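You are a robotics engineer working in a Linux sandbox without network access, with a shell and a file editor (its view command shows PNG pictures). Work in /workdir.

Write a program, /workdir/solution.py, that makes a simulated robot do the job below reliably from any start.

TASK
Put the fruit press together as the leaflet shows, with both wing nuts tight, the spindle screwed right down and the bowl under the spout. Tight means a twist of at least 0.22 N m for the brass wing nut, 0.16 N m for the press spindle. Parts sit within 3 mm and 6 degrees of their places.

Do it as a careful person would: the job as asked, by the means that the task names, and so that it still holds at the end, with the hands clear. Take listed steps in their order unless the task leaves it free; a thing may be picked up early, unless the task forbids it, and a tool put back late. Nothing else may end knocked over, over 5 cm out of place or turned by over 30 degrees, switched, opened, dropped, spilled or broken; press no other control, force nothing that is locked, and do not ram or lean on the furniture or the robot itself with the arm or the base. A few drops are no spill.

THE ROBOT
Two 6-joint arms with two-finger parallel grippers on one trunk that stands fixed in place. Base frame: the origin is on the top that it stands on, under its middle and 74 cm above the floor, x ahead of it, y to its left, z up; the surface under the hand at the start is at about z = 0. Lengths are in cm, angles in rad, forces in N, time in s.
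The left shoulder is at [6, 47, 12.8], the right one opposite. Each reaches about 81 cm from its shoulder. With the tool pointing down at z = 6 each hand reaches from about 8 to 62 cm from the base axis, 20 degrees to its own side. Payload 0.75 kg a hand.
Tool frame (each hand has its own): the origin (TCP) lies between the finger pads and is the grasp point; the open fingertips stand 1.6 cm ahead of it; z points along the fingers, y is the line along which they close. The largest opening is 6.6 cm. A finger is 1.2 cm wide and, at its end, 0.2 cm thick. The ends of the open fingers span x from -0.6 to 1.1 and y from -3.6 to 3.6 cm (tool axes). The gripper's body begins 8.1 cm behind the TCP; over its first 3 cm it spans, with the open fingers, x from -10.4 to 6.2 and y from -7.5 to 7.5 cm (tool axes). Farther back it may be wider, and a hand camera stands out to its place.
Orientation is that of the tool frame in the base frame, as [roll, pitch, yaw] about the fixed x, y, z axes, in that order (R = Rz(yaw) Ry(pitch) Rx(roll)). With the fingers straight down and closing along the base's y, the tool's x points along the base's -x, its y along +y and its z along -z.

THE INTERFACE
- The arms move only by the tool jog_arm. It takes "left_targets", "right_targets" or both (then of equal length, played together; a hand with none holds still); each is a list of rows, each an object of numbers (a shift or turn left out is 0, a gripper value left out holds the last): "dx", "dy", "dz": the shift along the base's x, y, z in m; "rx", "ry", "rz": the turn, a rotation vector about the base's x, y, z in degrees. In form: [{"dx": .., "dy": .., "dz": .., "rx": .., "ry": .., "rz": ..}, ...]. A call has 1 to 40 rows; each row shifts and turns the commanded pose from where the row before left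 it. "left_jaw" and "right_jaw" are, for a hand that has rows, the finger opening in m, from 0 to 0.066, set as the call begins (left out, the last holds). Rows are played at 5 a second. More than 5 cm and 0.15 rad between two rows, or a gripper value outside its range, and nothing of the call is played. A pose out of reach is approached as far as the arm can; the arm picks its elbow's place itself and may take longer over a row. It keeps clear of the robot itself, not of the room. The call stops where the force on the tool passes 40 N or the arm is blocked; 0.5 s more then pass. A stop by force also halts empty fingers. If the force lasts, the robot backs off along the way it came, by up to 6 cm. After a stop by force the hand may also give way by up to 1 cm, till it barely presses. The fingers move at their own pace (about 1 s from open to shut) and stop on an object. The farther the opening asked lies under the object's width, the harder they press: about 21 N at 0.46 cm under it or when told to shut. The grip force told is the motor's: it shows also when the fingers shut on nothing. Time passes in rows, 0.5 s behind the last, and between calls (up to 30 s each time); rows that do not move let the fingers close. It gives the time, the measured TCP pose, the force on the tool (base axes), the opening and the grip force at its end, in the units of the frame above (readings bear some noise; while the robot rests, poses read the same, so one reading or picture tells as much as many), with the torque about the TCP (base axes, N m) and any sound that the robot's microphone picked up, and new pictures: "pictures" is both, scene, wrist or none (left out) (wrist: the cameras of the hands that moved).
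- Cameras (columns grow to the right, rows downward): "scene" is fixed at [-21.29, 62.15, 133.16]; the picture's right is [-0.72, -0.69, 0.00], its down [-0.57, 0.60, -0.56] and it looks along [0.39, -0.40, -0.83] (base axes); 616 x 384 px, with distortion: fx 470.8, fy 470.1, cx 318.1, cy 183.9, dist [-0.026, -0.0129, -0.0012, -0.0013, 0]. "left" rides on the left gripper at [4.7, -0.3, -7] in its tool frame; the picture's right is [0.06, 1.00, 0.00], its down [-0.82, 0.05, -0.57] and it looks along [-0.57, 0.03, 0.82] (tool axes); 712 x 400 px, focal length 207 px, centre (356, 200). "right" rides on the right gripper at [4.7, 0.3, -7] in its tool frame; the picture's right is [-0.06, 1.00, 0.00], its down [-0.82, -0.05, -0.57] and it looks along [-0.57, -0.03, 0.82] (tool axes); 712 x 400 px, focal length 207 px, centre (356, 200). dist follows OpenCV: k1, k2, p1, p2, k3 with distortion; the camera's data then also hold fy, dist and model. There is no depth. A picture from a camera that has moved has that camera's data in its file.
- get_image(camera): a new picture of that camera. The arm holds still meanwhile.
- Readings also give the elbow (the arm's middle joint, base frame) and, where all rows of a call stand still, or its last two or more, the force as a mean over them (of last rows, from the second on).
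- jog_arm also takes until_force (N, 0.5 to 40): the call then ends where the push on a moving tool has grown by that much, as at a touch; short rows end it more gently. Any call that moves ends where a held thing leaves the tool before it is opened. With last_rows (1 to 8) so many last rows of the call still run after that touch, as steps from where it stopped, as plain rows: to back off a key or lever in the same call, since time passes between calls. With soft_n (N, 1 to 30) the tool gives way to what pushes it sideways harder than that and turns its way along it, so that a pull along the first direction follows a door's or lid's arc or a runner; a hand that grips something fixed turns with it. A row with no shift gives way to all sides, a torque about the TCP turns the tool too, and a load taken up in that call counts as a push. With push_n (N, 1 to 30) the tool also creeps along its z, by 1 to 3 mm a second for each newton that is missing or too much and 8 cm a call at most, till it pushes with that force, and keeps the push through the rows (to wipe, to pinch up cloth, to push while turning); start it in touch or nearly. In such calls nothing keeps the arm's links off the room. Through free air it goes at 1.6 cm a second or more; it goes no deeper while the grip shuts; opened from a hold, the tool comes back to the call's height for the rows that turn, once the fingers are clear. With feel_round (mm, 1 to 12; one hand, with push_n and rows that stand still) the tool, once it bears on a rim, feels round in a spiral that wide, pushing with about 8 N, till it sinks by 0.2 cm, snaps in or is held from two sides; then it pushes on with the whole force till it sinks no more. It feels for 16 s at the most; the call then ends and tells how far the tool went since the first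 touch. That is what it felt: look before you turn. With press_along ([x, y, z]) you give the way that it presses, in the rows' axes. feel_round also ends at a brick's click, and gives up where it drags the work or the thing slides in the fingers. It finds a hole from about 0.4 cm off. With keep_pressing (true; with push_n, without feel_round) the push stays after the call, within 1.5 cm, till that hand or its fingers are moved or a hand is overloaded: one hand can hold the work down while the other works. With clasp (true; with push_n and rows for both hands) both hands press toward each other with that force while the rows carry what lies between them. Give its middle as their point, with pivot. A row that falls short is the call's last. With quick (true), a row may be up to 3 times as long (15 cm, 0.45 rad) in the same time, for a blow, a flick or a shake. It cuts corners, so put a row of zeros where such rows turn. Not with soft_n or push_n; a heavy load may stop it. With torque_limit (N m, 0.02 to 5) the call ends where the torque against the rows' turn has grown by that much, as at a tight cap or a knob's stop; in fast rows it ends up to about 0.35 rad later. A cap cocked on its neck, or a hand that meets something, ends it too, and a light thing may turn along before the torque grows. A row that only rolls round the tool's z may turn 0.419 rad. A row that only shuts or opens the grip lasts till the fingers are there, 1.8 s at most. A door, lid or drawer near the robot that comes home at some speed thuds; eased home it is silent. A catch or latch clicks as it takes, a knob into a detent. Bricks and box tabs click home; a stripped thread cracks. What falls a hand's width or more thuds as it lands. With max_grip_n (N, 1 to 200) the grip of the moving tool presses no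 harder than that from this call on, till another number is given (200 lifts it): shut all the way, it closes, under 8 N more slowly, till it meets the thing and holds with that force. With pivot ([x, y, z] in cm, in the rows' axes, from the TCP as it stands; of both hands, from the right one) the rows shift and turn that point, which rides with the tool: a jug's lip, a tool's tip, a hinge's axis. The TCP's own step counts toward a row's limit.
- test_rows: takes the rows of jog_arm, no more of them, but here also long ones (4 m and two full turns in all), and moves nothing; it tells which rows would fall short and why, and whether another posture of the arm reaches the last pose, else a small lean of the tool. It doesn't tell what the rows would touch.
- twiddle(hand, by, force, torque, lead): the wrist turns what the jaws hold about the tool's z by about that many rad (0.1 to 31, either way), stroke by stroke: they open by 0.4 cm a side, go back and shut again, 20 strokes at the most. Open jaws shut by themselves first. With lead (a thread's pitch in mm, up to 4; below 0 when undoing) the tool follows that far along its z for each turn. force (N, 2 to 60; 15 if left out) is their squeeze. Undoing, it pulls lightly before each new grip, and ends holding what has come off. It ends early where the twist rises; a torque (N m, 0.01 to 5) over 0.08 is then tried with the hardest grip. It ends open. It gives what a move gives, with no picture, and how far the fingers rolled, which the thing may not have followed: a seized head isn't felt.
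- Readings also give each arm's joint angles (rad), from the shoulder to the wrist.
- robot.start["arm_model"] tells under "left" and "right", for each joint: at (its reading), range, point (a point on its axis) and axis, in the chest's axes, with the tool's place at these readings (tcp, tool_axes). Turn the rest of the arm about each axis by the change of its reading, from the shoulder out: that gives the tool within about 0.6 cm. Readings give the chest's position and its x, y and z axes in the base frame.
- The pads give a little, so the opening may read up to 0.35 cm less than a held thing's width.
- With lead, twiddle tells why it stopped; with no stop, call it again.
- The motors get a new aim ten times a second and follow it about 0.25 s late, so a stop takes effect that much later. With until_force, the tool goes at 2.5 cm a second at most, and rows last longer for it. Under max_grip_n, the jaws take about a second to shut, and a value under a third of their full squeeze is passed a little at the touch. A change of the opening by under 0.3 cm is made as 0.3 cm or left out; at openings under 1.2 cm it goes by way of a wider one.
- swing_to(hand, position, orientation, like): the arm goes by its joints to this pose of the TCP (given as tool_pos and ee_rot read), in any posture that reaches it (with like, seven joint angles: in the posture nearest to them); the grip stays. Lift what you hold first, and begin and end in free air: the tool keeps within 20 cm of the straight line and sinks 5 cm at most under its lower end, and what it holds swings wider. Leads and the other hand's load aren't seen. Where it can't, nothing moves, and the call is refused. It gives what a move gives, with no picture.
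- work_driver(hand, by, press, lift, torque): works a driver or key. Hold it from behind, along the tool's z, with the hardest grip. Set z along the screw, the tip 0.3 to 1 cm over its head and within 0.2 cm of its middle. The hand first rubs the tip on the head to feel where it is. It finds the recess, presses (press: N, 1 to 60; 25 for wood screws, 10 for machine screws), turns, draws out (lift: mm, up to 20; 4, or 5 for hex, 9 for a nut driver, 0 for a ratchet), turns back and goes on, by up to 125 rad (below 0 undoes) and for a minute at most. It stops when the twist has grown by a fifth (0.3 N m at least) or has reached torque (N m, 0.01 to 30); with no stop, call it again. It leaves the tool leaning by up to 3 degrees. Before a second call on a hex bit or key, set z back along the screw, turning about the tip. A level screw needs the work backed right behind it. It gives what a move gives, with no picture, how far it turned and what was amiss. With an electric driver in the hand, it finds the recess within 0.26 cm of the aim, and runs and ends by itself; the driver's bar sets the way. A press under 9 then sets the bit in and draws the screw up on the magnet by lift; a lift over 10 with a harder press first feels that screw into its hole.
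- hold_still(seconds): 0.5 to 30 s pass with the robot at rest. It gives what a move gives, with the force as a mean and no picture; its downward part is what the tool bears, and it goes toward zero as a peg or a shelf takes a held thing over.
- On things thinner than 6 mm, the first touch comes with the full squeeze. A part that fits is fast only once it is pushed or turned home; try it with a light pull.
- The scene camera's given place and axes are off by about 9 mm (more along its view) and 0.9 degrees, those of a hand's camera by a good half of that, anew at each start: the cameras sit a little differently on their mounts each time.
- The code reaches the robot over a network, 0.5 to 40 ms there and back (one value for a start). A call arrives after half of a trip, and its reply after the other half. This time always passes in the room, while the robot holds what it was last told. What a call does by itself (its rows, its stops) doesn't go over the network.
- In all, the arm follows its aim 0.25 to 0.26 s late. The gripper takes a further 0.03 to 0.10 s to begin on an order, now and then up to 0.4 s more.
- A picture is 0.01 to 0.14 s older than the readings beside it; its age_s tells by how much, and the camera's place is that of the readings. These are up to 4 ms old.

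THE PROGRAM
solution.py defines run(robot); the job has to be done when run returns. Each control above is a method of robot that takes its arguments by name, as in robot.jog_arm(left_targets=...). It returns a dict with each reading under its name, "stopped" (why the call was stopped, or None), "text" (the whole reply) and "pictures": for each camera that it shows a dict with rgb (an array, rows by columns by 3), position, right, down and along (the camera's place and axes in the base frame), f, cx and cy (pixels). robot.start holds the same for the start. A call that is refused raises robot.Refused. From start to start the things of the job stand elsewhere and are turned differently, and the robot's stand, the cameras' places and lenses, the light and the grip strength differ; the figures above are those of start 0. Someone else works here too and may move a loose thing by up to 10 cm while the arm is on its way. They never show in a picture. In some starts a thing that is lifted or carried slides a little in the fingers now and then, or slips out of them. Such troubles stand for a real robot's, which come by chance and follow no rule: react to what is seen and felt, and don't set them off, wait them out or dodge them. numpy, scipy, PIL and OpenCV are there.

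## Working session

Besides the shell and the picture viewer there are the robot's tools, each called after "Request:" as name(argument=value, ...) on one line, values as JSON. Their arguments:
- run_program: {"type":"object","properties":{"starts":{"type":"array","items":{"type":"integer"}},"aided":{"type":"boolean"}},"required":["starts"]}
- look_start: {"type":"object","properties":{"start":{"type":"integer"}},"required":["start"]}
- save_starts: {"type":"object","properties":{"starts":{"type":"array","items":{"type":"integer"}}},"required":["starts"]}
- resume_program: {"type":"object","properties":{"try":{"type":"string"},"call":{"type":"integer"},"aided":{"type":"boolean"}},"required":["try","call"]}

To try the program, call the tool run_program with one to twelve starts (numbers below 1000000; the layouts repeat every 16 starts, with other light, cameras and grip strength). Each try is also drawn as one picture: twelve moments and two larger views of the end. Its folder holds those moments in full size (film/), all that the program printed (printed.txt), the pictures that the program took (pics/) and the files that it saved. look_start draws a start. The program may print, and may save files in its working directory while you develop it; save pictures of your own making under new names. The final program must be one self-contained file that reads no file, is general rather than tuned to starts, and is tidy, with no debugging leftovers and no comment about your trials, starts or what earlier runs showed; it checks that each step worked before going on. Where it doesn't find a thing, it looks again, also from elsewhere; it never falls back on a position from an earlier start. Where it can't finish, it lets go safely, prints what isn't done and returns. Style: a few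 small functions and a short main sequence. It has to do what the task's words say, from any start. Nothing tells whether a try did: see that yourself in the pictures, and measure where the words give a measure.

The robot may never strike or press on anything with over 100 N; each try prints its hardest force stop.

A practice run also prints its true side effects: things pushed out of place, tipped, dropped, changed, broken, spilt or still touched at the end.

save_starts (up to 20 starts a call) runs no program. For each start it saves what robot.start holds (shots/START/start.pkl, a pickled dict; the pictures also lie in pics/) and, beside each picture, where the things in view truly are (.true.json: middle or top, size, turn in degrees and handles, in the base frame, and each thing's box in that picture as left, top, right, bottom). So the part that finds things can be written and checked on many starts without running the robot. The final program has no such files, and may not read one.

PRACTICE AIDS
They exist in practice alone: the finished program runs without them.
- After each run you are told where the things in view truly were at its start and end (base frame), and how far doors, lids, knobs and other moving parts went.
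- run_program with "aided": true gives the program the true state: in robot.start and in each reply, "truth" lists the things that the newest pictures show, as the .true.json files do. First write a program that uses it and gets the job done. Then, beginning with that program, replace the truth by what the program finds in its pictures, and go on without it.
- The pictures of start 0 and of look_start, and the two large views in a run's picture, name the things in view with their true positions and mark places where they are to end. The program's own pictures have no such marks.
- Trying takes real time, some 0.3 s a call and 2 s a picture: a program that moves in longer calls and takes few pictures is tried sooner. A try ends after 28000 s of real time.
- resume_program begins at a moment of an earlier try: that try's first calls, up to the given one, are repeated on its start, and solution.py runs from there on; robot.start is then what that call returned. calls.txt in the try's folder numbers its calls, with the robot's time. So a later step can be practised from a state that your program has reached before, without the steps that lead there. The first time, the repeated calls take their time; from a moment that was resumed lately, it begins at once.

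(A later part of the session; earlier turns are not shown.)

Request:
run_program(starts=[0,1,2,3,4,5,6,7], aided=true)

```text
start 0: the program ran to its end; ended at 51 s after 27 calls; force stops 0; side effects: none; picture: runs/008_start0/film.png
truly, at the start (base frame, cm): press stave middle [31.3, 21.2, 4.6], turned -63.0 degrees; press stave middle [33.2, 17.6, 4.6], turned -63.0 degrees; press stave middle [35.0, 14.1, 4.6], turned -63.0 degrees; press stave middle [36.9, 10.5, 4.6], turned -63.0 degrees; press stave middle [37.2, 24.2, 4.6], turned -63.0 degrees; press stave middle [39.0, 20.7, 4.6], turned -63.0 degrees; press stave middle [40.9, 17.1, 4.6], turned -63.0 degrees; press stave middle [42.7, 13.6, 4.6], turned -63.0 degrees; press hoop middle [64.4, 37.8, 0.9], turned 166.0 degrees; drain grid middle [21.8, 38.9, 0.8], turned -126.0 degrees; pressing plate middle [40.3, -36.2, 1.9], turned -7.0 degrees; packing block middle [29.8, -67.9, 1.2], turned -42.0 degrees; cross beam middle [51.3, -39.0, 1.1], turned -88.0 degrees; cider bowl middle [24.7, -40.1, 1.7], turned -91.0 degrees; brass wing nut middle [24.0, -54.7, 1.1], turned -91.0 degrees; brass wing nut middle [32.0, -55.8, 1.1], turned 142.0 degrees
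truly, at the end (base frame, cm): press stave middle [31.3, 21.2, 4.6], turned -63.0 degrees; press stave middle [33.2, 17.6, 4.6], turned -63.0 degrees; press stave middle [35.0, 14.1, 4.6], turned -63.0 degrees; press stave middle [36.9, 10.5, 4.6], turned -63.0 degrees; press stave middle [37.2, 24.2, 4.6], turned -63.0 degrees; press stave middle [39.0, 20.7, 4.6], turned -63.0 degrees; press stave middle [40.9, 17.1, 4.6], turned -63.0 degrees; press stave middle [42.7, 13.6, 4.6], turned -63.0 degrees; press hoop middle [64.4, 37.8, 0.9], turned 166.0 degrees; drain grid middle [21.8, 38.9, 0.8], turned -126.0 degrees; pressing plate middle [40.3, -36.2, 1.9], turned -7.0 degrees; packing block middle [29.8, -67.9, 1.2], turned -42.0 degrees; cross beam middle [51.3, -39.0, 1.1], turned -88.0 degrees; cider bowl middle [24.7, -40.1, 1.7], turned -91.0 degrees; brass wing nut middle [24.0, -54.7, 1.1], turned -91.0 degrees; brass wing nut middle [32.0, -55.8, 1.1], turned 142.0 degrees
[0.39 0.49 0.2  0.21 0.07][0.7  0.31 0.14 0.04 0.11]

start 1: the program ran to its end; ended at 52 s after 27 calls; force stops 0; side effects: none; picture: runs/008_start1/film.png
truly, at the start (base frame, cm): press stave middle [42.4, 32.4, 4.6], turned -105.0 degrees; press stave middle [41.4, 28.5, 4.6], turned -105.0 degrees; press stave middle [40.3, 24.7, 4.6], turned -105.0 degrees; press stave middle [39.3, 20.8, 4.6], turned -105.0 degrees; press stave middle [48.7, 30.7, 4.6], turned -105.0 degrees; press stave middle [47.7, 26.9, 4.6], turned -105.0 degrees; press stave middle [46.7, 23.0, 4.6], turned -105.0 degrees; press stave middle [45.7, 19.1, 4.6], turned -105.0 degrees; press hoop middle [47.1, 50.9, 0.9], turned -51.0 degrees; drain grid middle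 [18.1, 26.7, 0.8], turned -98.0 degrees; pressing plate middle [32.1, -23.4, 1.9], turned -95.0 degrees; packing block middle [18.3, -36.0, 1.2], turned 93.0 degrees; cross beam middle [46.8, -31.1, 1.1], turned -88.0 degrees; cider bowl middle [12.2, -13.3, 1.7], turned 104.0 degrees; brass wing nut middle [24.4, -41.3, 1.1], turned 131.0 degrees; brass wing nut middle [30.7, -56.7, 1.1], turned 124.0 degrees
truly, at the end (base frame, cm): press stave middle [42.4, 32.4, 4.6], turned -105.0 degrees; press stave middle [41.4, 28.5, 4.6], turned -105.0 degrees; press stave middle [40.3, 24.7, 4.6], turned -105.0 degrees; press stave middle [39.3, 20.8, 4.6], turned -105.0 degrees; press stave middle [48.7, 30.7, 4.6], turned -105.0 degrees; press stave middle [47.7, 26.9, 4.6], turned -105.0 degrees; press stave middle [46.7, 23.0, 4.6], turned -105.0 degrees; press stave middle [45.7, 19.1, 4.6], turned -105.0 degrees; press hoop middle [47.1, 50.9, 0.9], turned -51.0 degrees; drain grid middle [18.1, 26.7, 0.8], turned -98.0 degrees; pressing plate middle [32.1, -23.4, 1.9], turned -95.0 degrees; packing block middle [18.3, -36.0, 1.2], turned 93.0 degrees; cross beam middle [46.8, -31.1, 1.1], turned -88.0 degrees; cider bowl middle [12.2, -13.3, 1.7], turned 104.0 degrees; brass wing nut middle [24.4, -41.3, 1.1], turned 131.0 degrees; brass wing nut middle [30.7, -56.7, 1.1], turned 124.0 degrees
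[0.13 0.57 0.1  0.14 0.15][0.11 0.37 0.13 0.1  0.06]

start 2: the program ran to its end; ended at 48 s after 27 calls; force stops 0; side effects: none; picture: runs/008_start2/film.png
truly, at the start (base frame, cm): press stave middle [36.8, 38.8, 4.6], turned -110.0 degrees; press stave middle [35.4, 35.1, 4.6], turned -110.0 degrees; press stave middle [34.1, 31.3, 4.6], turned -110.0 degrees; press stave middle [32.7, 27.5, 4.6], turned -110.0 degrees; press stave middle [43.0, 36.6, 4.6], turned -110.0 degrees; press stave middle [41.7, 32.8, 4.6], turned -110.0 degrees; press stave middle [40.3, 29.1, 4.6], turned -110.0 degrees; press stave middle [38.9, 25.3, 4.6], turned -110.0 degrees; press hoop middle [51.0, 56.9, 0.9], turned 123.0 degrees; drain grid middle [19.1, 28.5, 0.8], turned 27.0 degrees; pressing plate middle [58.0, 6.1, 1.9], turned -151.0 degrees; packing block middle [9.5, -30.6, 1.2], turned 104.0 degrees; cross beam middle [46.8, -29.1, 1.1], turned -94.0 degrees; cider bowl middle [28.6, -22.6, 1.7], turned 17.0 degrees; brass wing nut middle [16.7, -34.9, 1.1], turned -137.0 degrees; brass wing nut middle [30.5, -49.2, 1.1], turned -40.0 degrees
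truly, at the end (base frame, cm): press stave middle [36.8, 38.8, 4.6], turned -110.0 degrees; press stave middle [35.4, 35.1, 4.6], turned -110.0 degrees; press stave middle [34.1, 31.3, 4.6], turned -110.0 degrees; press stave middle [32.7, 27.5, 4.6], turned -110.0 degrees; press stave middle [43.0, 36.6, 4.6], turned -110.0 degrees; press stave middle [41.7, 32.8, 4.6], turned -110.0 degrees; press stave middle [40.3, 29.1, 4.6], turned -110.0 degrees; press stave middle [38.9, 25.3, 4.6], turned -110.0 degrees; press hoop middle [51.0, 56.9, 0.9], turned 123.0 degrees; drain grid middle [19.1, 28.5, 0.8], turned 27.0 degrees; pressing plate middle [58.0, 6.1, 1.9], turned -151.0 degrees; packing block middle [9.5, -30.6, 1.2], turned 104.0 degrees; cross beam middle [46.8, -29.1, 1.1], turned -94.0 degrees; cider bowl middle [28.6, -22.6, 1.7], turned 17.0 degrees; brass wing nut middle [16.7, -34.9, 1.1], turned -137.0 degrees; brass wing nut middle [30.5, -49.2, 1.1], turned -40.0 degrees
[0.28 0.41 0.09 0.15 0.06][0.2  0.52 0.1  0.15 0.11]

start 3: the program ran to its end; ended at 48 s after 27 calls; force stops 0; side effects: none; picture: runs/008_start3/film.png
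truly, at the start (base frame, cm): press stave middle [42.9, 42.6, 4.6], turned -99.0 degrees; press stave middle [42.3, 38.6, 4.6], turned -99.0 degrees; press stave middle [41.7, 34.7, 4.6], turned -99.0 degrees; press stave middle [41.0, 30.7, 4.6], turned -99.0 degrees; press stave middle [49.5, 41.5, 4.6], turned -99.0 degrees; press stave middle [48.8, 37.5, 4.6], turned -99.0 degrees; press stave middle [48.2, 33.6, 4.6], turned -99.0 degrees; press stave middle [47.5, 29.7, 4.6], turned -99.0 degrees; press hoop middle [58.6, 59.9, 0.9], turned 134.0 degrees; drain grid middle [22.7, 41.4, 0.8], turned 126.0 degrees; pressing plate middle [39.8, -13.4, 1.9], turned 19.0 degrees; packing block middle [21.5, -20.4, 1.2], turned 4.0 degrees; cross beam middle [51.7, -25.7, 1.1], turned -90.0 degrees; cider bowl middle [23.4, -11.4, 1.7], turned -138.0 degrees; brass wing nut middle [31.6, -32.4, 1.1], turned -25.0 degrees; brass wing nut middle [18.7, -34.2, 1.1], turned 20.0 degrees
truly, at the end (base frame, cm): press stave middle [42.9, 42.6, 4.6], turned -99.0 degrees; press stave middle [42.3, 38.6, 4.6], turned -99.0 degrees; press stave middle [41.0, 30.7, 4.6], turned -99.0 degrees; press stave middle [49.5, 41.5, 4.6], turned -99.0 degrees; press stave middle [48.8, 37.5, 4.6], turned -99.0 degrees; press stave middle [48.2, 33.6, 4.6], turned -99.0 degrees; press stave middle [47.5, 29.7, 4.6], turned -99.0 degrees; press hoop middle [58.6, 59.9, 0.9], turned 134.0 degrees; drain grid middle [22.7, 41.4, 0.8], turned 126.0 degrees; pressing plate middle [39.8, -13.4, 1.9], turned 19.0 degrees; packing block middle [21.5, -20.4, 1.2], turned 4.0 degrees; cross beam middle [51.7, -25.7, 1.1], turned -90.0 degrees; cider bowl middle [23.4, -11.4, 1.7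], turned -138.0 degrees; brass wing nut middle [31.6, -32.4, 1.1], turned -25.0 degrees; brass wing nut middle [18.7, -34.2, 1.1], turned 20.0 degrees; press spindle middle [50.1, -45.5, 1.1], turned 83.0 degrees
[0.38 0.25 0.28 0.24 0.33][0.17 0.47 0.27 0.17 0.1 ]

start 4: the program ran to its end; ended at 51 s after 27 calls; force stops 0; side effects: none; picture: runs/008_start4/film.png
truly, at the start (base frame, cm): press stave middle [45.9, 31.1, 4.6], turned -83.0 degrees; press stave middle [46.4, 27.1, 4.6], turned -83.0 degrees; press stave middle [46.9, 23.2, 4.6], turned -83.0 degrees; press stave middle [47.3, 19.2, 4.6], turned -83.0 degrees; press stave middle [52.5, 31.9, 4.6], turned -83.0 degrees; press stave middle [52.9, 27.9, 4.6], turned -83.0 degrees; press stave middle [53.4, 23.9, 4.6], turned -83.0 degrees; press stave middle [53.9, 20.0, 4.6], turned -83.0 degrees; press hoop middle [51.1, 47.8, 0.9], turned -171.0 degrees; drain grid middle [30.2, 25.6, 0.8], turned -137.0 degrees; pressing plate middle [35.8, -27.1, 1.9], turned 166.0 degrees; packing block middle [16.7, -13.3, 1.2], turned 50.0 degrees; cross beam middle [50.8, -33.4, 1.1], turned -94.0 degrees; cider bowl middle [19.8, -29.4, 1.7], turned 9.0 degrees; brass wing nut middle [29.6, -39.6, 1.1], turned -76.0 degrees; brass wing nut middle [34.2, -41.4, 1.1], turned 91.0 degrees
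truly, at the end (base frame, cm): press stave middle [45.9, 31.1, 4.6], turned -83.0 degrees; press stave middle [46.4, 27.1, 4.6], turned -83.0 degrees; press stave middle [46.9, 23.2, 4.6], turned -83.0 degrees; press stave middle [47.3, 19.2, 4.6], turned -83.0 degrees; press stave middle [52.5, 31.9, 4.6], turned -83.0 degrees; press stave middle [52.9, 27.9, 4.6], turned -83.0 degrees; press stave middle [53.4, 23.9, 4.6], turned -83.0 degrees; press stave middle [53.9, 20.0, 4.6], turned -83.0 degrees; press hoop middle [51.1, 47.8, 0.9], turned -171.0 degrees; drain grid middle [30.2, 25.6, 0.8], turned -137.0 degrees; pressing plate middle [35.8, -27.1, 1.9], turned 166.0 degrees; packing block middle [16.7, -13.3, 1.2], turned 50.0 degrees; cross beam middle [50.8, -33.4, 1.1], turned -94.0 degrees; cider bowl middle [19.8, -29.4, 1.7], turned 9.0 degrees; brass wing nut middle [29.6, -39.6, 1.1], turned -76.0 degrees; brass wing nut middle [34.2, -41.4, 1.1], turned 91.0 degrees
[0.31 0.48 0.13 0.08 0.26][0.27 0.52 0.11 0.1  0.11]

start 5: the program ran to its end; ended at 52 s after 27 calls; force stops 0; side effects: none; picture: runs/008_start5/film.png
truly, at the start (base frame, cm): press stave middle [36.2, 33.6, 4.6], turned -74.0 degrees; press stave middle [37.3, 29.7, 4.6], turned -74.0 degrees; press stave middle [38.4, 25.9, 4.6], turned -74.0 degrees; press stave middle [39.5, 22.0, 4.6], turned -74.0 degrees; press stave middle [42.5, 35.4, 4.6], turned -74.0 degrees; press stave middle [43.6, 31.5, 4.6], turned -74.0 degrees; press stave middle [44.7, 27.7, 4.6], turned -74.0 degrees; press stave middle [45.8, 23.9, 4.6], turned -74.0 degrees; press hoop middle [63.0, 48.1, 0.9], turned 108.0 degrees; drain grid middle [37.9, 51.2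, 0.8], turned 55.0 degrees; pressing plate middle [36.0, -28.5, 1.9], turned -137.0 degrees; packing block middle [16.4, -17.6, 1.2], turned -66.0 degrees; cross beam middle [49.6, -36.7, 1.1], turned 81.0 degrees; cider bowl middle [7.5, -21.4, 1.7], turned 150.0 degrees; brass wing nut middle [20.8, -32.1, 1.1], turned -69.0 degrees; brass wing nut middle [24.2, -54.0, 1.1], turned 11.0 degrees
truly, at the end (base frame, cm): press stave middle [36.2, 33.6, 4.6], turned -74.0 degrees; press stave middle [37.3, 29.7, 4.6], turned -74.0 degrees; press stave middle [38.4, 25.9, 4.6], turned -74.0 degrees; press stave middle [39.5, 22.0, 4.6], turned -74.0 degrees; press stave middle [42.5, 35.4, 4.6], turned -74.0 degrees; press stave middle [43.6, 31.5, 4.6], turned -74.0 degrees; press stave middle [44.7, 27.7, 4.6], turned -74.0 degrees; press stave middle [45.8, 23.9, 4.6], turned -74.0 degrees; press hoop middle [63.0, 48.1, 0.9], turned 108.0 degrees; drain grid middle [37.9, 51.2, 0.8], turned 55.0 degrees; pressing plate middle [36.0, -28.5, 1.9], turned -137.0 degrees; packing block middle [16.4, -17.6, 1.2], turned -66.0 degrees; cross beam middle [49.6, -36.7, 1.1], turned 81.0 degrees; cider bowl middle [7.5, -21.4, 1.7], turned 150.0 degrees; brass wing nut middle [20.8, -32.1, 1.1], turned -69.0 degrees; brass wing nut middle [24.2, -54.0, 1.1], turned 11.0 degrees
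[0.12 0.44 0.22 0.15 0.13][0.28 0.35 0.21 0.11 0.23]

start 6: the program ran to its end; ended at 48 s after 27 calls; force stops 0; side effects: none; picture: runs/008_start6/film.png
truly, at the start (base frame, cm): press stave middle [42.3, 43.7, 4.6], turned -95.0 degrees; press stave middle [41.9, 39.7, 4.6], turned -95.0 degrees; press stave middle [41.5, 35.7, 4.6], turned -95.0 degrees; press stave middle [41.2, 31.7, 4.6], turned -95.0 degrees; press stave middle [48.8, 43.1, 4.6], turned -95.0 degrees; press stave middle [48.5, 39.1, 4.6], turned -95.0 degrees; press stave middle [48.1, 35.1, 4.6], turned -95.0 degrees; press stave middle [47.8, 31.2, 4.6], turned -95.0 degrees; press hoop middle [32.9, 60.2, 0.9], turned -87.0 degrees; drain grid middle [23.8, 42.9, 0.8], turned -28.0 degrees; pressing plate middle [40.9, -13.0, 1.9], turned -176.0 degrees; packing block middle [25.3, -23.6, 1.2], turned 125.0 degrees; cross beam middle [51.0, -22.0, 1.1], turned -90.0 degrees; cider bowl middle [22.8, -6.1, 1.7], turned 46.0 degrees; brass wing nut middle [28.3, -16.0, 1.1], turned 19.0 degrees; brass wing nut middle [25.3, -34.4, 1.1], turned 40.0 degrees
truly, at the end (base frame, cm): press stave middle [42.3, 43.7, 4.6], turned -95.0 degrees; press stave middle [41.9, 39.7, 4.6], turned -95.0 degrees; press stave middle [41.5, 35.7, 4.6], turned -95.0 degrees; press stave middle [41.2, 31.7, 4.6], turned -95.0 degrees; press stave middle [48.8, 43.1, 4.6], turned -95.0 degrees; press stave middle [48.5, 39.1, 4.6], turned -95.0 degrees; press stave middle [48.1, 35.1, 4.6], turned -95.0 degrees; press stave middle [47.8, 31.2, 4.6], turned -95.0 degrees; press hoop middle [32.9, 60.2, 0.9], turned -87.0 degrees; drain grid middle [23.8, 42.9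, 0.8], turned -28.0 degrees; pressing plate middle [40.9, -13.0, 1.9], turned -176.0 degrees; packing block middle [25.3, -23.6, 1.2], turned 125.0 degrees; cross beam middle [51.0, -22.0, 1.1], turned -90.0 degrees; cider bowl middle [22.8, -6.1, 1.7], turned 46.0 degrees; brass wing nut middle [28.3, -16.0, 1.1], turned 19.0 degrees; brass wing nut middle [25.3, -34.4, 1.1], turned 40.0 degrees
[0.18 0.25 0.43 0.2  0.16][0.36 0.45 0.28 0.14 0.14]

start 7: the program ran to its end; ended at 48 s after 27 calls; force stops 0; side effects: none; picture: runs/008_start7/film.png
truly, at the start (base frame, cm): press stave middle [40.6, 46.7, 4.6], turned -96.0 degrees; press stave middle [40.2, 42.7, 4.6], turned -96.0 degrees; press stave middle [39.8, 38.8, 4.6], turned -96.0 degrees; press stave middle [39.3, 34.8, 4.6], turned -96.0 degrees; press stave middle [47.2, 46.0, 4.6], turned -96.0 degrees; press stave middle [46.8, 42.0, 4.6], turned -96.0 degrees; press stave middle [46.3, 38.1, 4.6], turned -96.0 degrees; press stave middle [45.9, 34.1, 4.6], turned -96.0 degrees; press hoop middle [14.2, 26.0, 0.9], turned 179.0 degrees; drain grid middle [21.5, 54.9, 0.8], turned -42.0 degrees; pressing plate middle [42.3, -16.1, 1.9], turned -95.0 degrees; packing block middle [24.6, -50.1, 1.2], turned -135.0 degrees; cross beam middle [51.8, -23.1, 1.1], turned -90.0 degrees; cider bowl middle [30.0, -16.8, 1.7], turned -110.0 degrees; brass wing nut middle [42.0, -26.7, 1.1], turned 76.0 degrees; brass wing nut middle [27.9, -37.8, 1.1], turned 128.0 degrees
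truly, at the end (base frame, cm): press stave middle [40.6, 46.7, 4.6], turned -96.0 degrees; press stave middle [40.2, 42.7, 4.6], turned -96.0 degrees; press stave middle [39.8, 38.8, 4.6], turned -96.0 degrees; press stave middle [39.3, 34.8, 4.6], turned -96.0 degrees; press stave middle [47.2, 46.0, 4.6], turned -96.0 degrees; press stave middle [46.8, 42.0, 4.6], turned -96.0 degrees; press stave middle [46.3, 38.1, 4.6], turned -96.0 degrees; press stave middle [45.9, 34.1, 4.6], turned -96.0 degrees; press hoop middle [14.2, 26.0, 0.9], turned 179.0 degrees; drain grid middle [21.5, 54.9, 0.8], turned -42.0 degrees; pressing plate middle [42.3, -16.1, 1.9], turned -95.0 degrees; packing block middle [24.6, -50.1, 1.2], turned -135.0 degrees; cross beam middle [51.8, -23.1, 1.1], turned -90.0 degrees; cider bowl middle [30.0, -16.8, 1.7], turned -110.0 degrees; brass wing nut middle [42.0, -26.7, 1.1], turned 76.0 degrees; brass wing nut middle [27.9, -37.8, 1.1], turned 128.0 degrees
[0.49 0.28 0.19 0.15 0.08][0.65 0.31 0.15 0.07 0.02]
```

```bash
df -h /workdir | tail -1
```

```text
/dev/vda        252G  1.8G   80G   3% /
```

```bash
cd /workdir; cat dev/eye.py
```

```text
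import cv2
import numpy as np
from scipy.spatial.transform import Rotation

# ---------------------------------------------------------------- poses (4 x 4, cm)


def pose(p=(0, 0, 0), R=None):
    T = np.eye(4)
    T[:3, 3] = p
    if R is not None:
        T[:3, :3] = R
    return T


def turn(axis, deg):
    return pose(R=Rotation.from_euler(axis, deg, degrees=True).as_matrix())


def at(x=0.0, y=0.0, z=0.0, yaw=0.0):
    return pose((x, y, z)) @ turn('z', yaw)


def inv(T):
    return pose(-T[:3, :3].T @ T[:3, 3], T[:3, :3].T)


def put(T, pts):
    return np.asarray(pts, float) @ T[:3, :3].T + T[:3, 3]


def nudge(d):
    """The pose of a small step: three shifts and a rotation vector."""
    return pose(d[:3], Rotation.from_rotvec(d[3:]).as_matrix())


def step_of(T):
    return np.r_[T[:3, 3], Rotation.from_matrix(T[:3, :3]).as_rotvec()]


def unit(v):
    return v / (np.linalg.norm(v, axis=-1, keepdims=True) + 1e-12)


def yaw_of(T):
    return np.degrees(np.arctan2(T[1, 0], T[0, 0]))


# ---------------------------------------------------------------- shapes: convex solids and their edges

ANY, RED, WOOD, BROWN, BLACK, STEEL, BRASS, CLAY, GREEN = range(9)


def ngon(r, n, z, phase=0.0):
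    a = np.radians(phase) + np.arange(n) * 2 * np.pi / n
    return np.c_[r * np.cos(a), r * np.sin(a), np.full(n, float(z))]


def solid(low, high, stuff, T=None, smooth=False, hollow=False, body=True, rims=(1, 1), seams=True):
    """The frustum between two polygons. A hollow one is the wall of a hole."""
    low, high = (put(np.eye(4) if T is None else T, p) for p in (low, high))
    n, nxt = len(low), np.roll(np.arange(len(low)), -1)
    side = unit(np.cross(low[nxt] + high[nxt] - low - high, high + high[nxt] - low - low[nxt]))
    up = unit(np.cross(high, high[nxt]).sum(0))
    down = -unit(np.cross(low, low[nxt]).sum(0))
    planes = np.r_[np.c_[side, (side * low).sum(1)], [[*up, up @ high[0]], [*down, down @ low[0]]]]
    side = -side if hollow else side
    groups = [(rims[0], low, low[nxt], side, np.tile(down, (n, 1)), 1),
              (rims[1], high, high[nxt], side, np.tile(up, (n, 1)), 1),
              (seams, low[nxt], high[nxt], side, side[nxt], not smooth)]
    edges = [np.c_[a, b, f, g, np.full(n, sharp), np.full(n, stuff)] for on, a, b, f, g, sharp in groups if on]
    return [dict(edges=np.vstack(edges + [np.zeros((0, 14))]), stuff=stuff, corners=np.r_[low, high],
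                 planes=planes if body and not hollow else None)]


def box(sx, sy, z0, z1, stuff, T=None, **kw):
    c = np.array([[1, -1], [1, 1], [-1, 1], [-1, -1]]) * [sx / 2, sy / 2]
    return solid(np.c_[c, [z0] * 4], np.c_[c, [z1] * 4], stuff, T, **kw)


def rod(r0, r1, z0, z1, stuff, T=None, n=24, **kw):
    return solid(ngon(r0, n, z0), ngon(r1, n, z1), stuff, T, smooth=True, **kw)


def ring(r_in, r_out, z0, z1, stuff, n=24, phase=0.0, T=None, smooth=True, rims=(1, 1)):
    i0, i1, o0, o1 = (ngon(r, n, z, phase) for r in (r_in, r_out) for z in (z0, z1))
    parts = solid(o0, o1, stuff, T, smooth, body=False, rims=rims)
    parts += solid(i0, i1, stuff, T, hollow=True, seams=False, rims=rims)
    for k in range(n):
        low, high = ([i[k - 1], o[k - 1], o[k], i[k]] for i, o in ((i0, o0), (i1, o1)))
        parts += solid(low, high, stuff, T, rims=(0, 0), seams=False)
    return parts


class Shape:
    def __init__(self, parts):
        self.edges = np.vstack([p['edges'] for p in parts])
        self.corners = np.vstack([p['corners'] for p in parts])
        self.solids = [p for p in parts if p['planes'] is not None]
        self.planes = np.tile([0.0, 0, 0, 1], (len(self.solids), max(len(p['planes']) for p in self.solids), 1))
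        for row, p in zip(self.planes, self.solids):
            row[:len(p['planes'])] = p['planes']
        self.stuff = np.array([p['stuff'] for p in self.solids])
        self.centres = np.array([(p['corners'].min(0) + p['corners'].max(0)) / 2 for p in self.solids])
        self.radii = np.array([np.linalg.norm(p['corners'] - c, axis=1).max()
                               for p, c in zip(self.solids, self.centres)])

    def cast(self, eye, rays):
        """Distance and stuff of the first solid along each unit ray."""
        far, stuff = np.full(len(rays), 1e3), np.zeros(len(rays), int)
        to = self.centres - eye
        along = rays @ to.T
        i, k = np.nonzero(((to * to).sum(1) - along ** 2 < self.radii ** 2) & (along > -self.radii))
        slope = np.einsum('pkj,pj->pk', self.planes[k, :, :3], rays[i])
        t = (self.planes[:, :, 3] - self.planes[:, :, :3] @ eye)[k] / np.where(abs(slope) < 1e-9, 1e-9, slope)
        enter = np.where(slope < -1e-9, t, 0).max(1, initial=0)
        hit = enter < np.where(slope < -1e-9, 1e3, t).min(1, initial=1e3)
        order = np.argsort(-enter[hit])
        far[i[hit][order]], stuff[i[hit][order]] = enter[hit][order], self.stuff[k[hit][order]]
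        return far, stuff


# ---------------------------------------------------------------- pictures


class View:
    """A picture with the pose T of its camera (right, down, along) in the base frame."""

    def __init__(self, picture):
        self.rgb = cv2.GaussianBlur(np.asarray(picture['rgb'], np.float32), (0, 0), 0.6)
        axes = Rotation.from_matrix(np.array([picture[k] for k in ('right', 'down', 'along')], float).T)
        self.T = pose(picture['position'], axes.as_matrix())
        self.f = np.array([picture['f'], picture.get('fy', picture['f'])])
        self.c = np.array([picture['cx'], picture['cy']]) - 0.5
        self.dist = picture.get('dist', (0, 0))[:2]
        self.size = np.array(self.rgb.shape[1::-1])
        self.blind = np.zeros(self.rgb.shape[:2], np.uint8)
        self.stuff = None

    def pixels(self, pts):
        """Where points of the base frame show; far outside if they lie behind the camera."""
        p = put(inv(self.T), pts)
        xy = np.clip(p[..., :2] / np.maximum(p[..., 2:], 1e-3), -50, 50)
        r2 = np.minimum((xy * xy).sum(-1, keepdims=True), 1.5)
        return xy * (1 + self.dist[0] * r2 + self.dist[1] * r2 * r2) * self.f + self.c

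    def rays(self, uv):
        xy = (uv - self.c) / self.f
        r2 = (xy * xy).sum(-1, keepdims=True)
        xy = xy / (1 + self.dist[0] * r2 + self.dist[1] * r2 * r2)
        return unit(np.concatenate([xy, np.ones_like(r2)], -1)) @ self.T[:3, :3].T

    def shows(self, uv, margin=3):
        inside = ((uv >= margin) & (uv <= self.size - 1 - margin)).all(-1)
        u, v = np.moveaxis(np.clip(np.rint(uv), 0, self.size - 1).astype(int), -1, 0)
        return inside & (self.blind[v, u] == 0)

    def cast(self, bodies, rays):
        far, stuff = np.full(len(rays), 1e3), np.zeros(len(rays), int)
        for shape, T in bodies:
            d, s = shape.cast(put(inv(T), self.T[:3, 3]), rays @ T[:3, :3])
            stuff, far = np.where(d < far, s, stuff), np.minimum(d, far)
        return far, stuff


def sample(image, uv):
    maps = uv.reshape(len(uv), -1, 2).astype(np.float32)
    out = cv2.remap(image, maps[..., 0], maps[..., 1], cv2.INTER_LINEAR, borderMode=cv2.BORDER_REPLICATE)
    return out.reshape(uv.shape[:-1] + image.shape[2:])


def outline(view, shape, T, others=(), gap=4.0):
    """Points on the edges of a shape that the view should show, with the stuff on both their sides."""
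    eye = put(inv(T), view.T[:3, 3])
    e = shape.edges
    a, b = e[:, 0:3], e[:, 3:6]
    front = [((eye - a) * e[:, k:k + 3]).sum(1) > 0 for k in (6, 9)]
    index = np.nonzero(np.where(e[:, 12] > 0, front[0] | front[1], front[0] ^ front[1]))[0]
    span = np.linalg.norm(np.cross(unit(a - eye), unit(b - eye))[index], axis=1) * view.f[0]
    count = np.where(span > 1.5, np.ceil(span / gap), 0).astype(int)
    share = (np.arange(count.sum()) - np.repeat(count.cumsum() - count, count) + 0.5) / np.repeat(count, count)
    index = np.repeat(index, count)
    local = a[index] + share[:, None] * (b - a)[index]
    pts = put(T, local)
    uv = view.pixels(pts)
    bodies = [(shape, T), *others]
    keep = np.nonzero(view.shows(uv))[0]
    to = pts[keep] - view.T[:3, 3]
    keep = keep[view.cast(bodies, unit(to))[0] > np.linalg.norm(to, axis=1) - 0.08]
    index, share, local, pts, uv = (x[keep] for x in (index, share, local, pts, uv))
    along = unit(view.pixels(pts + 0.01 * unit((b - a)[index]) @ T[:3, :3].T) - uv)
    normal = along[:, ::-1] * [1, -1]
    sides = view.cast(bodies, view.rays(np.r_[uv - 1.2 * normal, uv + 1.2 * normal]))[1].reshape(2, -1).T
    return dict(index=index, share=share, local=local, uv=uv, normal=normal, sides=sides,
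                own=e[index, 13].astype(int))


def find_edges(view, line, reach):
    """For each outline point, the offsets along its normal and the merits of the three likeliest edges."""
    steps = np.arange(-reach - 3, reach + 4.0)
    uv = line['uv'][:, None] + steps[None, :, None] * line['normal'][:, None]
    along = line['normal'][:, None, ::-1] * [1, -1]
    colour = sum(sample(view.rgb, uv + k * along) for k in (-1.2, 0, 1.2)) / 3
    slope = np.linalg.norm(colour[:, 2:] - colour[:, :-2], axis=2)[:, 1:-1]
    left, mid, right = slope[:, :-2], slope[:, 1:-1], slope[:, 2:]
    offset = steps[3:-3] + 0.5 * (left - right) / np.minimum(left + right - 2 * mid, -1e-6)
    contrast = (mid / (np.linalg.norm(colour[:, 3:-3], axis=2) + 60)) ** 2
    merit = contrast / (contrast + 0.1 ** 2) * (mid > left) * (mid >= right) * view.shows(uv[:, 3:-3])
    if view.stuff is not None:
        merit = merit * agreement(view, line, uv)
    best = np.argsort(-merit, axis=1)[:, :3]
    merit = np.take_along_axis(merit, best, 1)
    return np.where(merit > 0, np.take_along_axis(offset, best, 1), 0), merit


def match(offset, merit, moved, blur):
    """The weighted misfit of each outline point, which has moved along its normal since the search."""
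    miss = offset - moved[:, None]
    like = merit * np.exp(-0.5 * (miss / blur) ** 2)
    total = like.sum(1)
    return (like * miss).sum(1) / (total + 1e-9), total / (total + 0.25)
```

```bash
cd /workdir; cat dev/arm.py; cat dev/rec.py; cat dev/exp.py
```

```text
from eye import *

# ---------------------------------------------------------------- the arms

DOWN = pose(R=np.diag([-1.0, 1, -1]))
UPPER, CRANK = np.hypot(5.955, 30), np.arctan2(5.955, 30)
FORE, HAND, REACH = 30.0, 19.97, 59.7
LOW, HIGH = np.array([-2.9, -1.3, 0.3, -2.4, 0.2, -2.95]), np.array([2.9, 1.17, 2.75, 2.4, 2.14, 2.95])
BAND = np.radians([0.28, 0.5, 0.45, 0.1, 0.06, 0.3])
CAL_SIGMA = np.r_[np.radians([0.7, 0.8, 0.8, 3.5, 3.5, 3.5]), 0.3, 0.3, 0.5, [0.006] * 3, 1, 1, 1, 0.01, 0.01]


def spin(axis, a):
    """Turns about y (1) or z (2) by an array of angles."""
    T = np.tile(np.eye(4), np.shape(a) + (1, 1))
    i, j = (axis + 1) % 3, (axis + 2) % 3
    T[..., i, i] = T[..., j, j] = np.cos(a)
    T[..., j, i], T[..., i, j] = np.sin(a), -np.sin(a)
    return T


def aimed(p, yaw, tilt=0.0):
    """The tool at p with its camera facing yaw, the fingers leaning that way by tilt."""
    return at(*p, yaw) @ turn('y', -tilt) @ DOWN


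def links(shoulder, q):
    """The frames of the upper arm, the forearm and the tool."""
    q = np.moveaxis(q, -1, 0)
    upper = pose(shoulder) @ spin(2, q[0]) @ spin(1, q[1])
    fore = upper @ at(5.955, 0, 30) @ spin(1, q[2])
    return upper, fore, fore @ at(z=FORE) @ spin(2, q[3]) @ spin(1, q[4]) @ spin(2, q[5]) @ at(z=HAND)


def joints(shoulder, T):
    """The joint angles for tool poses; the arm is straight where they lie too far."""
    w = np.moveaxis(T[..., :3, 3] - HAND * T[..., :3, 2] - shoulder, -1, 0)
    out = np.hypot(w[0], w[1])
    bend = np.arccos(np.clip((out ** 2 + w[2] ** 2 - UPPER ** 2 - FORE ** 2) / (2 * UPPER * FORE), -1, 1))
    waist = np.arctan2(w[1], w[0])
    lift = np.arctan2(out, w[2]) - np.arctan2(FORE * np.sin(bend), UPPER + FORE * np.cos(bend))
    M = spin(1, -lift - bend) @ spin(2, -waist) @ T
    return np.stack([waist, lift - CRANK, bend + CRANK, np.arctan2(M[..., 1, 2], M[..., 0, 2]),
                     np.arccos(np.clip(M[..., 2, 2], -1, 1)), np.arctan2(M[..., 2, 1], -M[..., 2, 0])], -1)


def span(q):
    return np.sqrt(UPPER ** 2 + FORE ** 2 + 2 * UPPER * FORE * np.cos(q[..., 2] - CRANK))


def reachable(q, spare=0.0):
    return (q > LOW).all(-1) & (q < HIGH).all(-1) & (span(q) < REACH - spare)


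class Arm:
    """One arm. Its readings are corrected by cal: joint offsets, camera mount, base shift and sag."""

    def __init__(self, robot, name):
        self.robot, self.name, self.reply = robot, name, robot.start
        self.side = 1 if name == 'left' else -1
        self.shoulder = np.add(robot.start['chest position'], robot.start['arm_model'][name]['point'][1])
        self.mount = inv(self.reading()) @ View(robot.start['pictures'][name]).T
        self.cal, self.slack = np.zeros(len(CAL_SIGMA)), np.zeros(6)
        self.held = None

    def reading(self):
        turned = Rotation.from_euler('xyz', self.reply[self.name + '_ee_rot'])
        return pose(self.reply[self.name + '_tool_pos'], turned.as_matrix())

    @property
    def q(self):
        return joints(self.shoulder, self.reading())

    @property
    def width(self):
        return self.reply[self.name + '_gripper_width']

    @property
    def tool(self):
        return self.place(self.q)

    def error(self, q, cal):
        fore = np.sin(q[..., 1] + q[..., 2])
        sag = np.zeros(q.shape)
        sag[..., 1], sag[..., 2] = cal[15] * (np.sin(q[..., 1] + CRANK) + 0.7 * fore - 1), cal[16] * (fore - 1)
        return cal[:6] + sag

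    def place(self, q, cal=None):
        """Where the tool truly is at these joint readings."""
        cal = self.cal if cal is None else cal
        return links(self.shoulder + cal[12:15], q + self.error(q, cal))[2]

    def camera(self, q, cal=None):
        cal = self.cal if cal is None else cal
        return self.place(q, cal) @ self.mount @ nudge(cal[6:12])

    def solve(self, T):
        """The joint readings at which the tool is truly at T."""
        q = joints(self.shoulder + self.cal[12:15], T)
        return q - self.error(q, self.cal)

    def play(self, path, hold=1, jaw=None, **options):
        """Run through joint readings, one a row, leading each joint by its friction's dead band."""
        before, slack, aims = self.q, self.slack, [self.q + self.slack]
        for q, last in zip(path, [before, *path]):
            slack = np.clip(slack + 25 * (q - last), -BAND, BAND)
            aims.append(q + slack)
        poses = links(self.shoulder, np.array(aims))[2]
        rows = []
        for a, b in zip(poses, poses[1:]):
            shift, turned = b[:3, 3] - a[:3, 3], step_of(b @ inv(a))[3:]
            n = int(max(np.linalg.norm(shift) / 4.9, np.linalg.norm(turned) / 0.148)) + 1
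            rows += [dict(zip(('dx', 'dy', 'dz', 'rx', 'ry', 'rz'),
                              np.r_[shift / 100 / n, np.degrees(turned) / n].tolist()))] * n
        rows += [{}] * hold
        if jaw is not None:
            options[self.name + '_jaw'] = float(np.clip(jaw, 0, 6.6)) / 100
        for k in range(0, len(rows), 40):
            self.reply = self.robot.jog_arm(**{self.name + '_targets': rows[k:k + 40]}, **options)
            if self.reply['stopped']:
                break
        self.slack = np.clip(slack if self.reply['stopped'] else aims[-1] - self.q, -BAND, BAND)
        return self.reply['stopped']

    def spaced(self, way, pace):
        """Points along a way in joint space, one a row, with a gentle start and end."""
        way = np.array([self.q, *way])
        fine = np.vstack([np.linspace(a, b, 12, endpoint=False) for a, b in zip(way, way[1:])] + [way[-1:]])
        T = links(self.shoulder, fine)[2]
        turned = Rotation.from_matrix(T[1:, :3, :3] @ T[:-1, :3, :3].transpose(0, 2, 1)).magnitude()
        length = np.r_[0, np.maximum(np.linalg.norm(np.diff(T[:, :3, 3], axis=0), axis=1) / pace,
                                     turned / min(0.13, 0.05 * pace)).cumsum()]
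        n = int(length[-1]) + 1
        steps = np.minimum(1, 0.4 * np.minimum(np.arange(n + 2) + 1, n + 2 - np.arange(n + 2))) if n > 2 else np.ones(n)
        marks = steps.cumsum() / steps.sum() * length[-1]
        return np.array([np.interp(marks, length, column) for column in fine.T]).T

    def sweep(self, way, pace=4.0, **options):
        return self.play(self.spaced(way, pace), **options)

    def line(self, T, start=None):
        """The joint readings along a straight line to T."""
        start = self.tool if start is None else start
        shift, turned = T[:3, 3] - start[:3, 3], step_of(T @ inv(start))[3:]
        n = int(max(np.linalg.norm(shift) / 0.7, np.linalg.norm(turned) / 0.08)) + 1
        return self.solve(np.array([pose(start[:3, 3] + s * shift, nudge(np.r_[0, 0, 0, s * turned])[:3, :3]
                                         @ start[:3, :3]) for s in np.linspace(0, 1, n + 1)[1:]]))

    def slide(self, T, pace=1.0, **options):
        return self.sweep(self.line(T), pace, **options)

    def settle(self, T, point=(0, 0, 1.2), within=0.04, tries=5):
        """Creep till a point of the tool is where T has it; returns the distance left."""
        for k in range(tries + 1):
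            miss = np.linalg.norm(put(self.tool, point) - put(T, point))
            if k == tries or miss < within and np.linalg.norm(step_of(inv(T) @ self.tool)[3:]) < 0.006:
                return miss
            self.play([self.solve(T)])
import pickle
class Rec:
    """wraps the robot and keeps every reply"""
    def __init__(s,robot): s.r=robot; s.start=robot.start; s.Refused=robot.Refused; s.log=[('start',{},robot.start)]
    def __getattr__(s,n):
        def f(**kw):
            r=getattr(s.r,n)(**kw); s.log.append((n,kw,r)); return r
        return f
    def save(s,name='log.pkl'): pickle.dump(s.log,open(name,'wb'))
from arm import *
from rec import Rec
np.set_printoptions(precision=2,suppress=True,linewidth=200)
def run(robot):
    robot=Rec(robot)
    arms=[Arm(robot,h) for h in('left','right')]
    home=lambda a: a.sweep([a.solve(aimed((24,a.side*49,30),0,0))])
    for a in arms: home(a)
    for a in arms:
        s=a.side
        for p,yaw,tilt in (((24,56,30),10,0),((43,52,28),0,8),((38,30,30),-25,12),((14,28,30),-50,0),((16,8,28),-10,15),((28,12,30),-55,15),((38,20,29),-85,20)):
            T=aimed((p[0],s*p[1],p[2]),s*yaw,tilt); q=a.solve(T)
            assert reachable(q),(p,q)
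            a.sweep([q],pictures='wrist')
        e=[np.linalg.norm(a.tool[:3,3]-T[:3,3])]
        for k in range(4): a.play([q]); e.append(np.linalg.norm(a.tool[:3,3]-T[:3,3]))
        print(np.array(e),end='')
        home(a)
    robot.get_image(camera='scene')
    robot.save()
```

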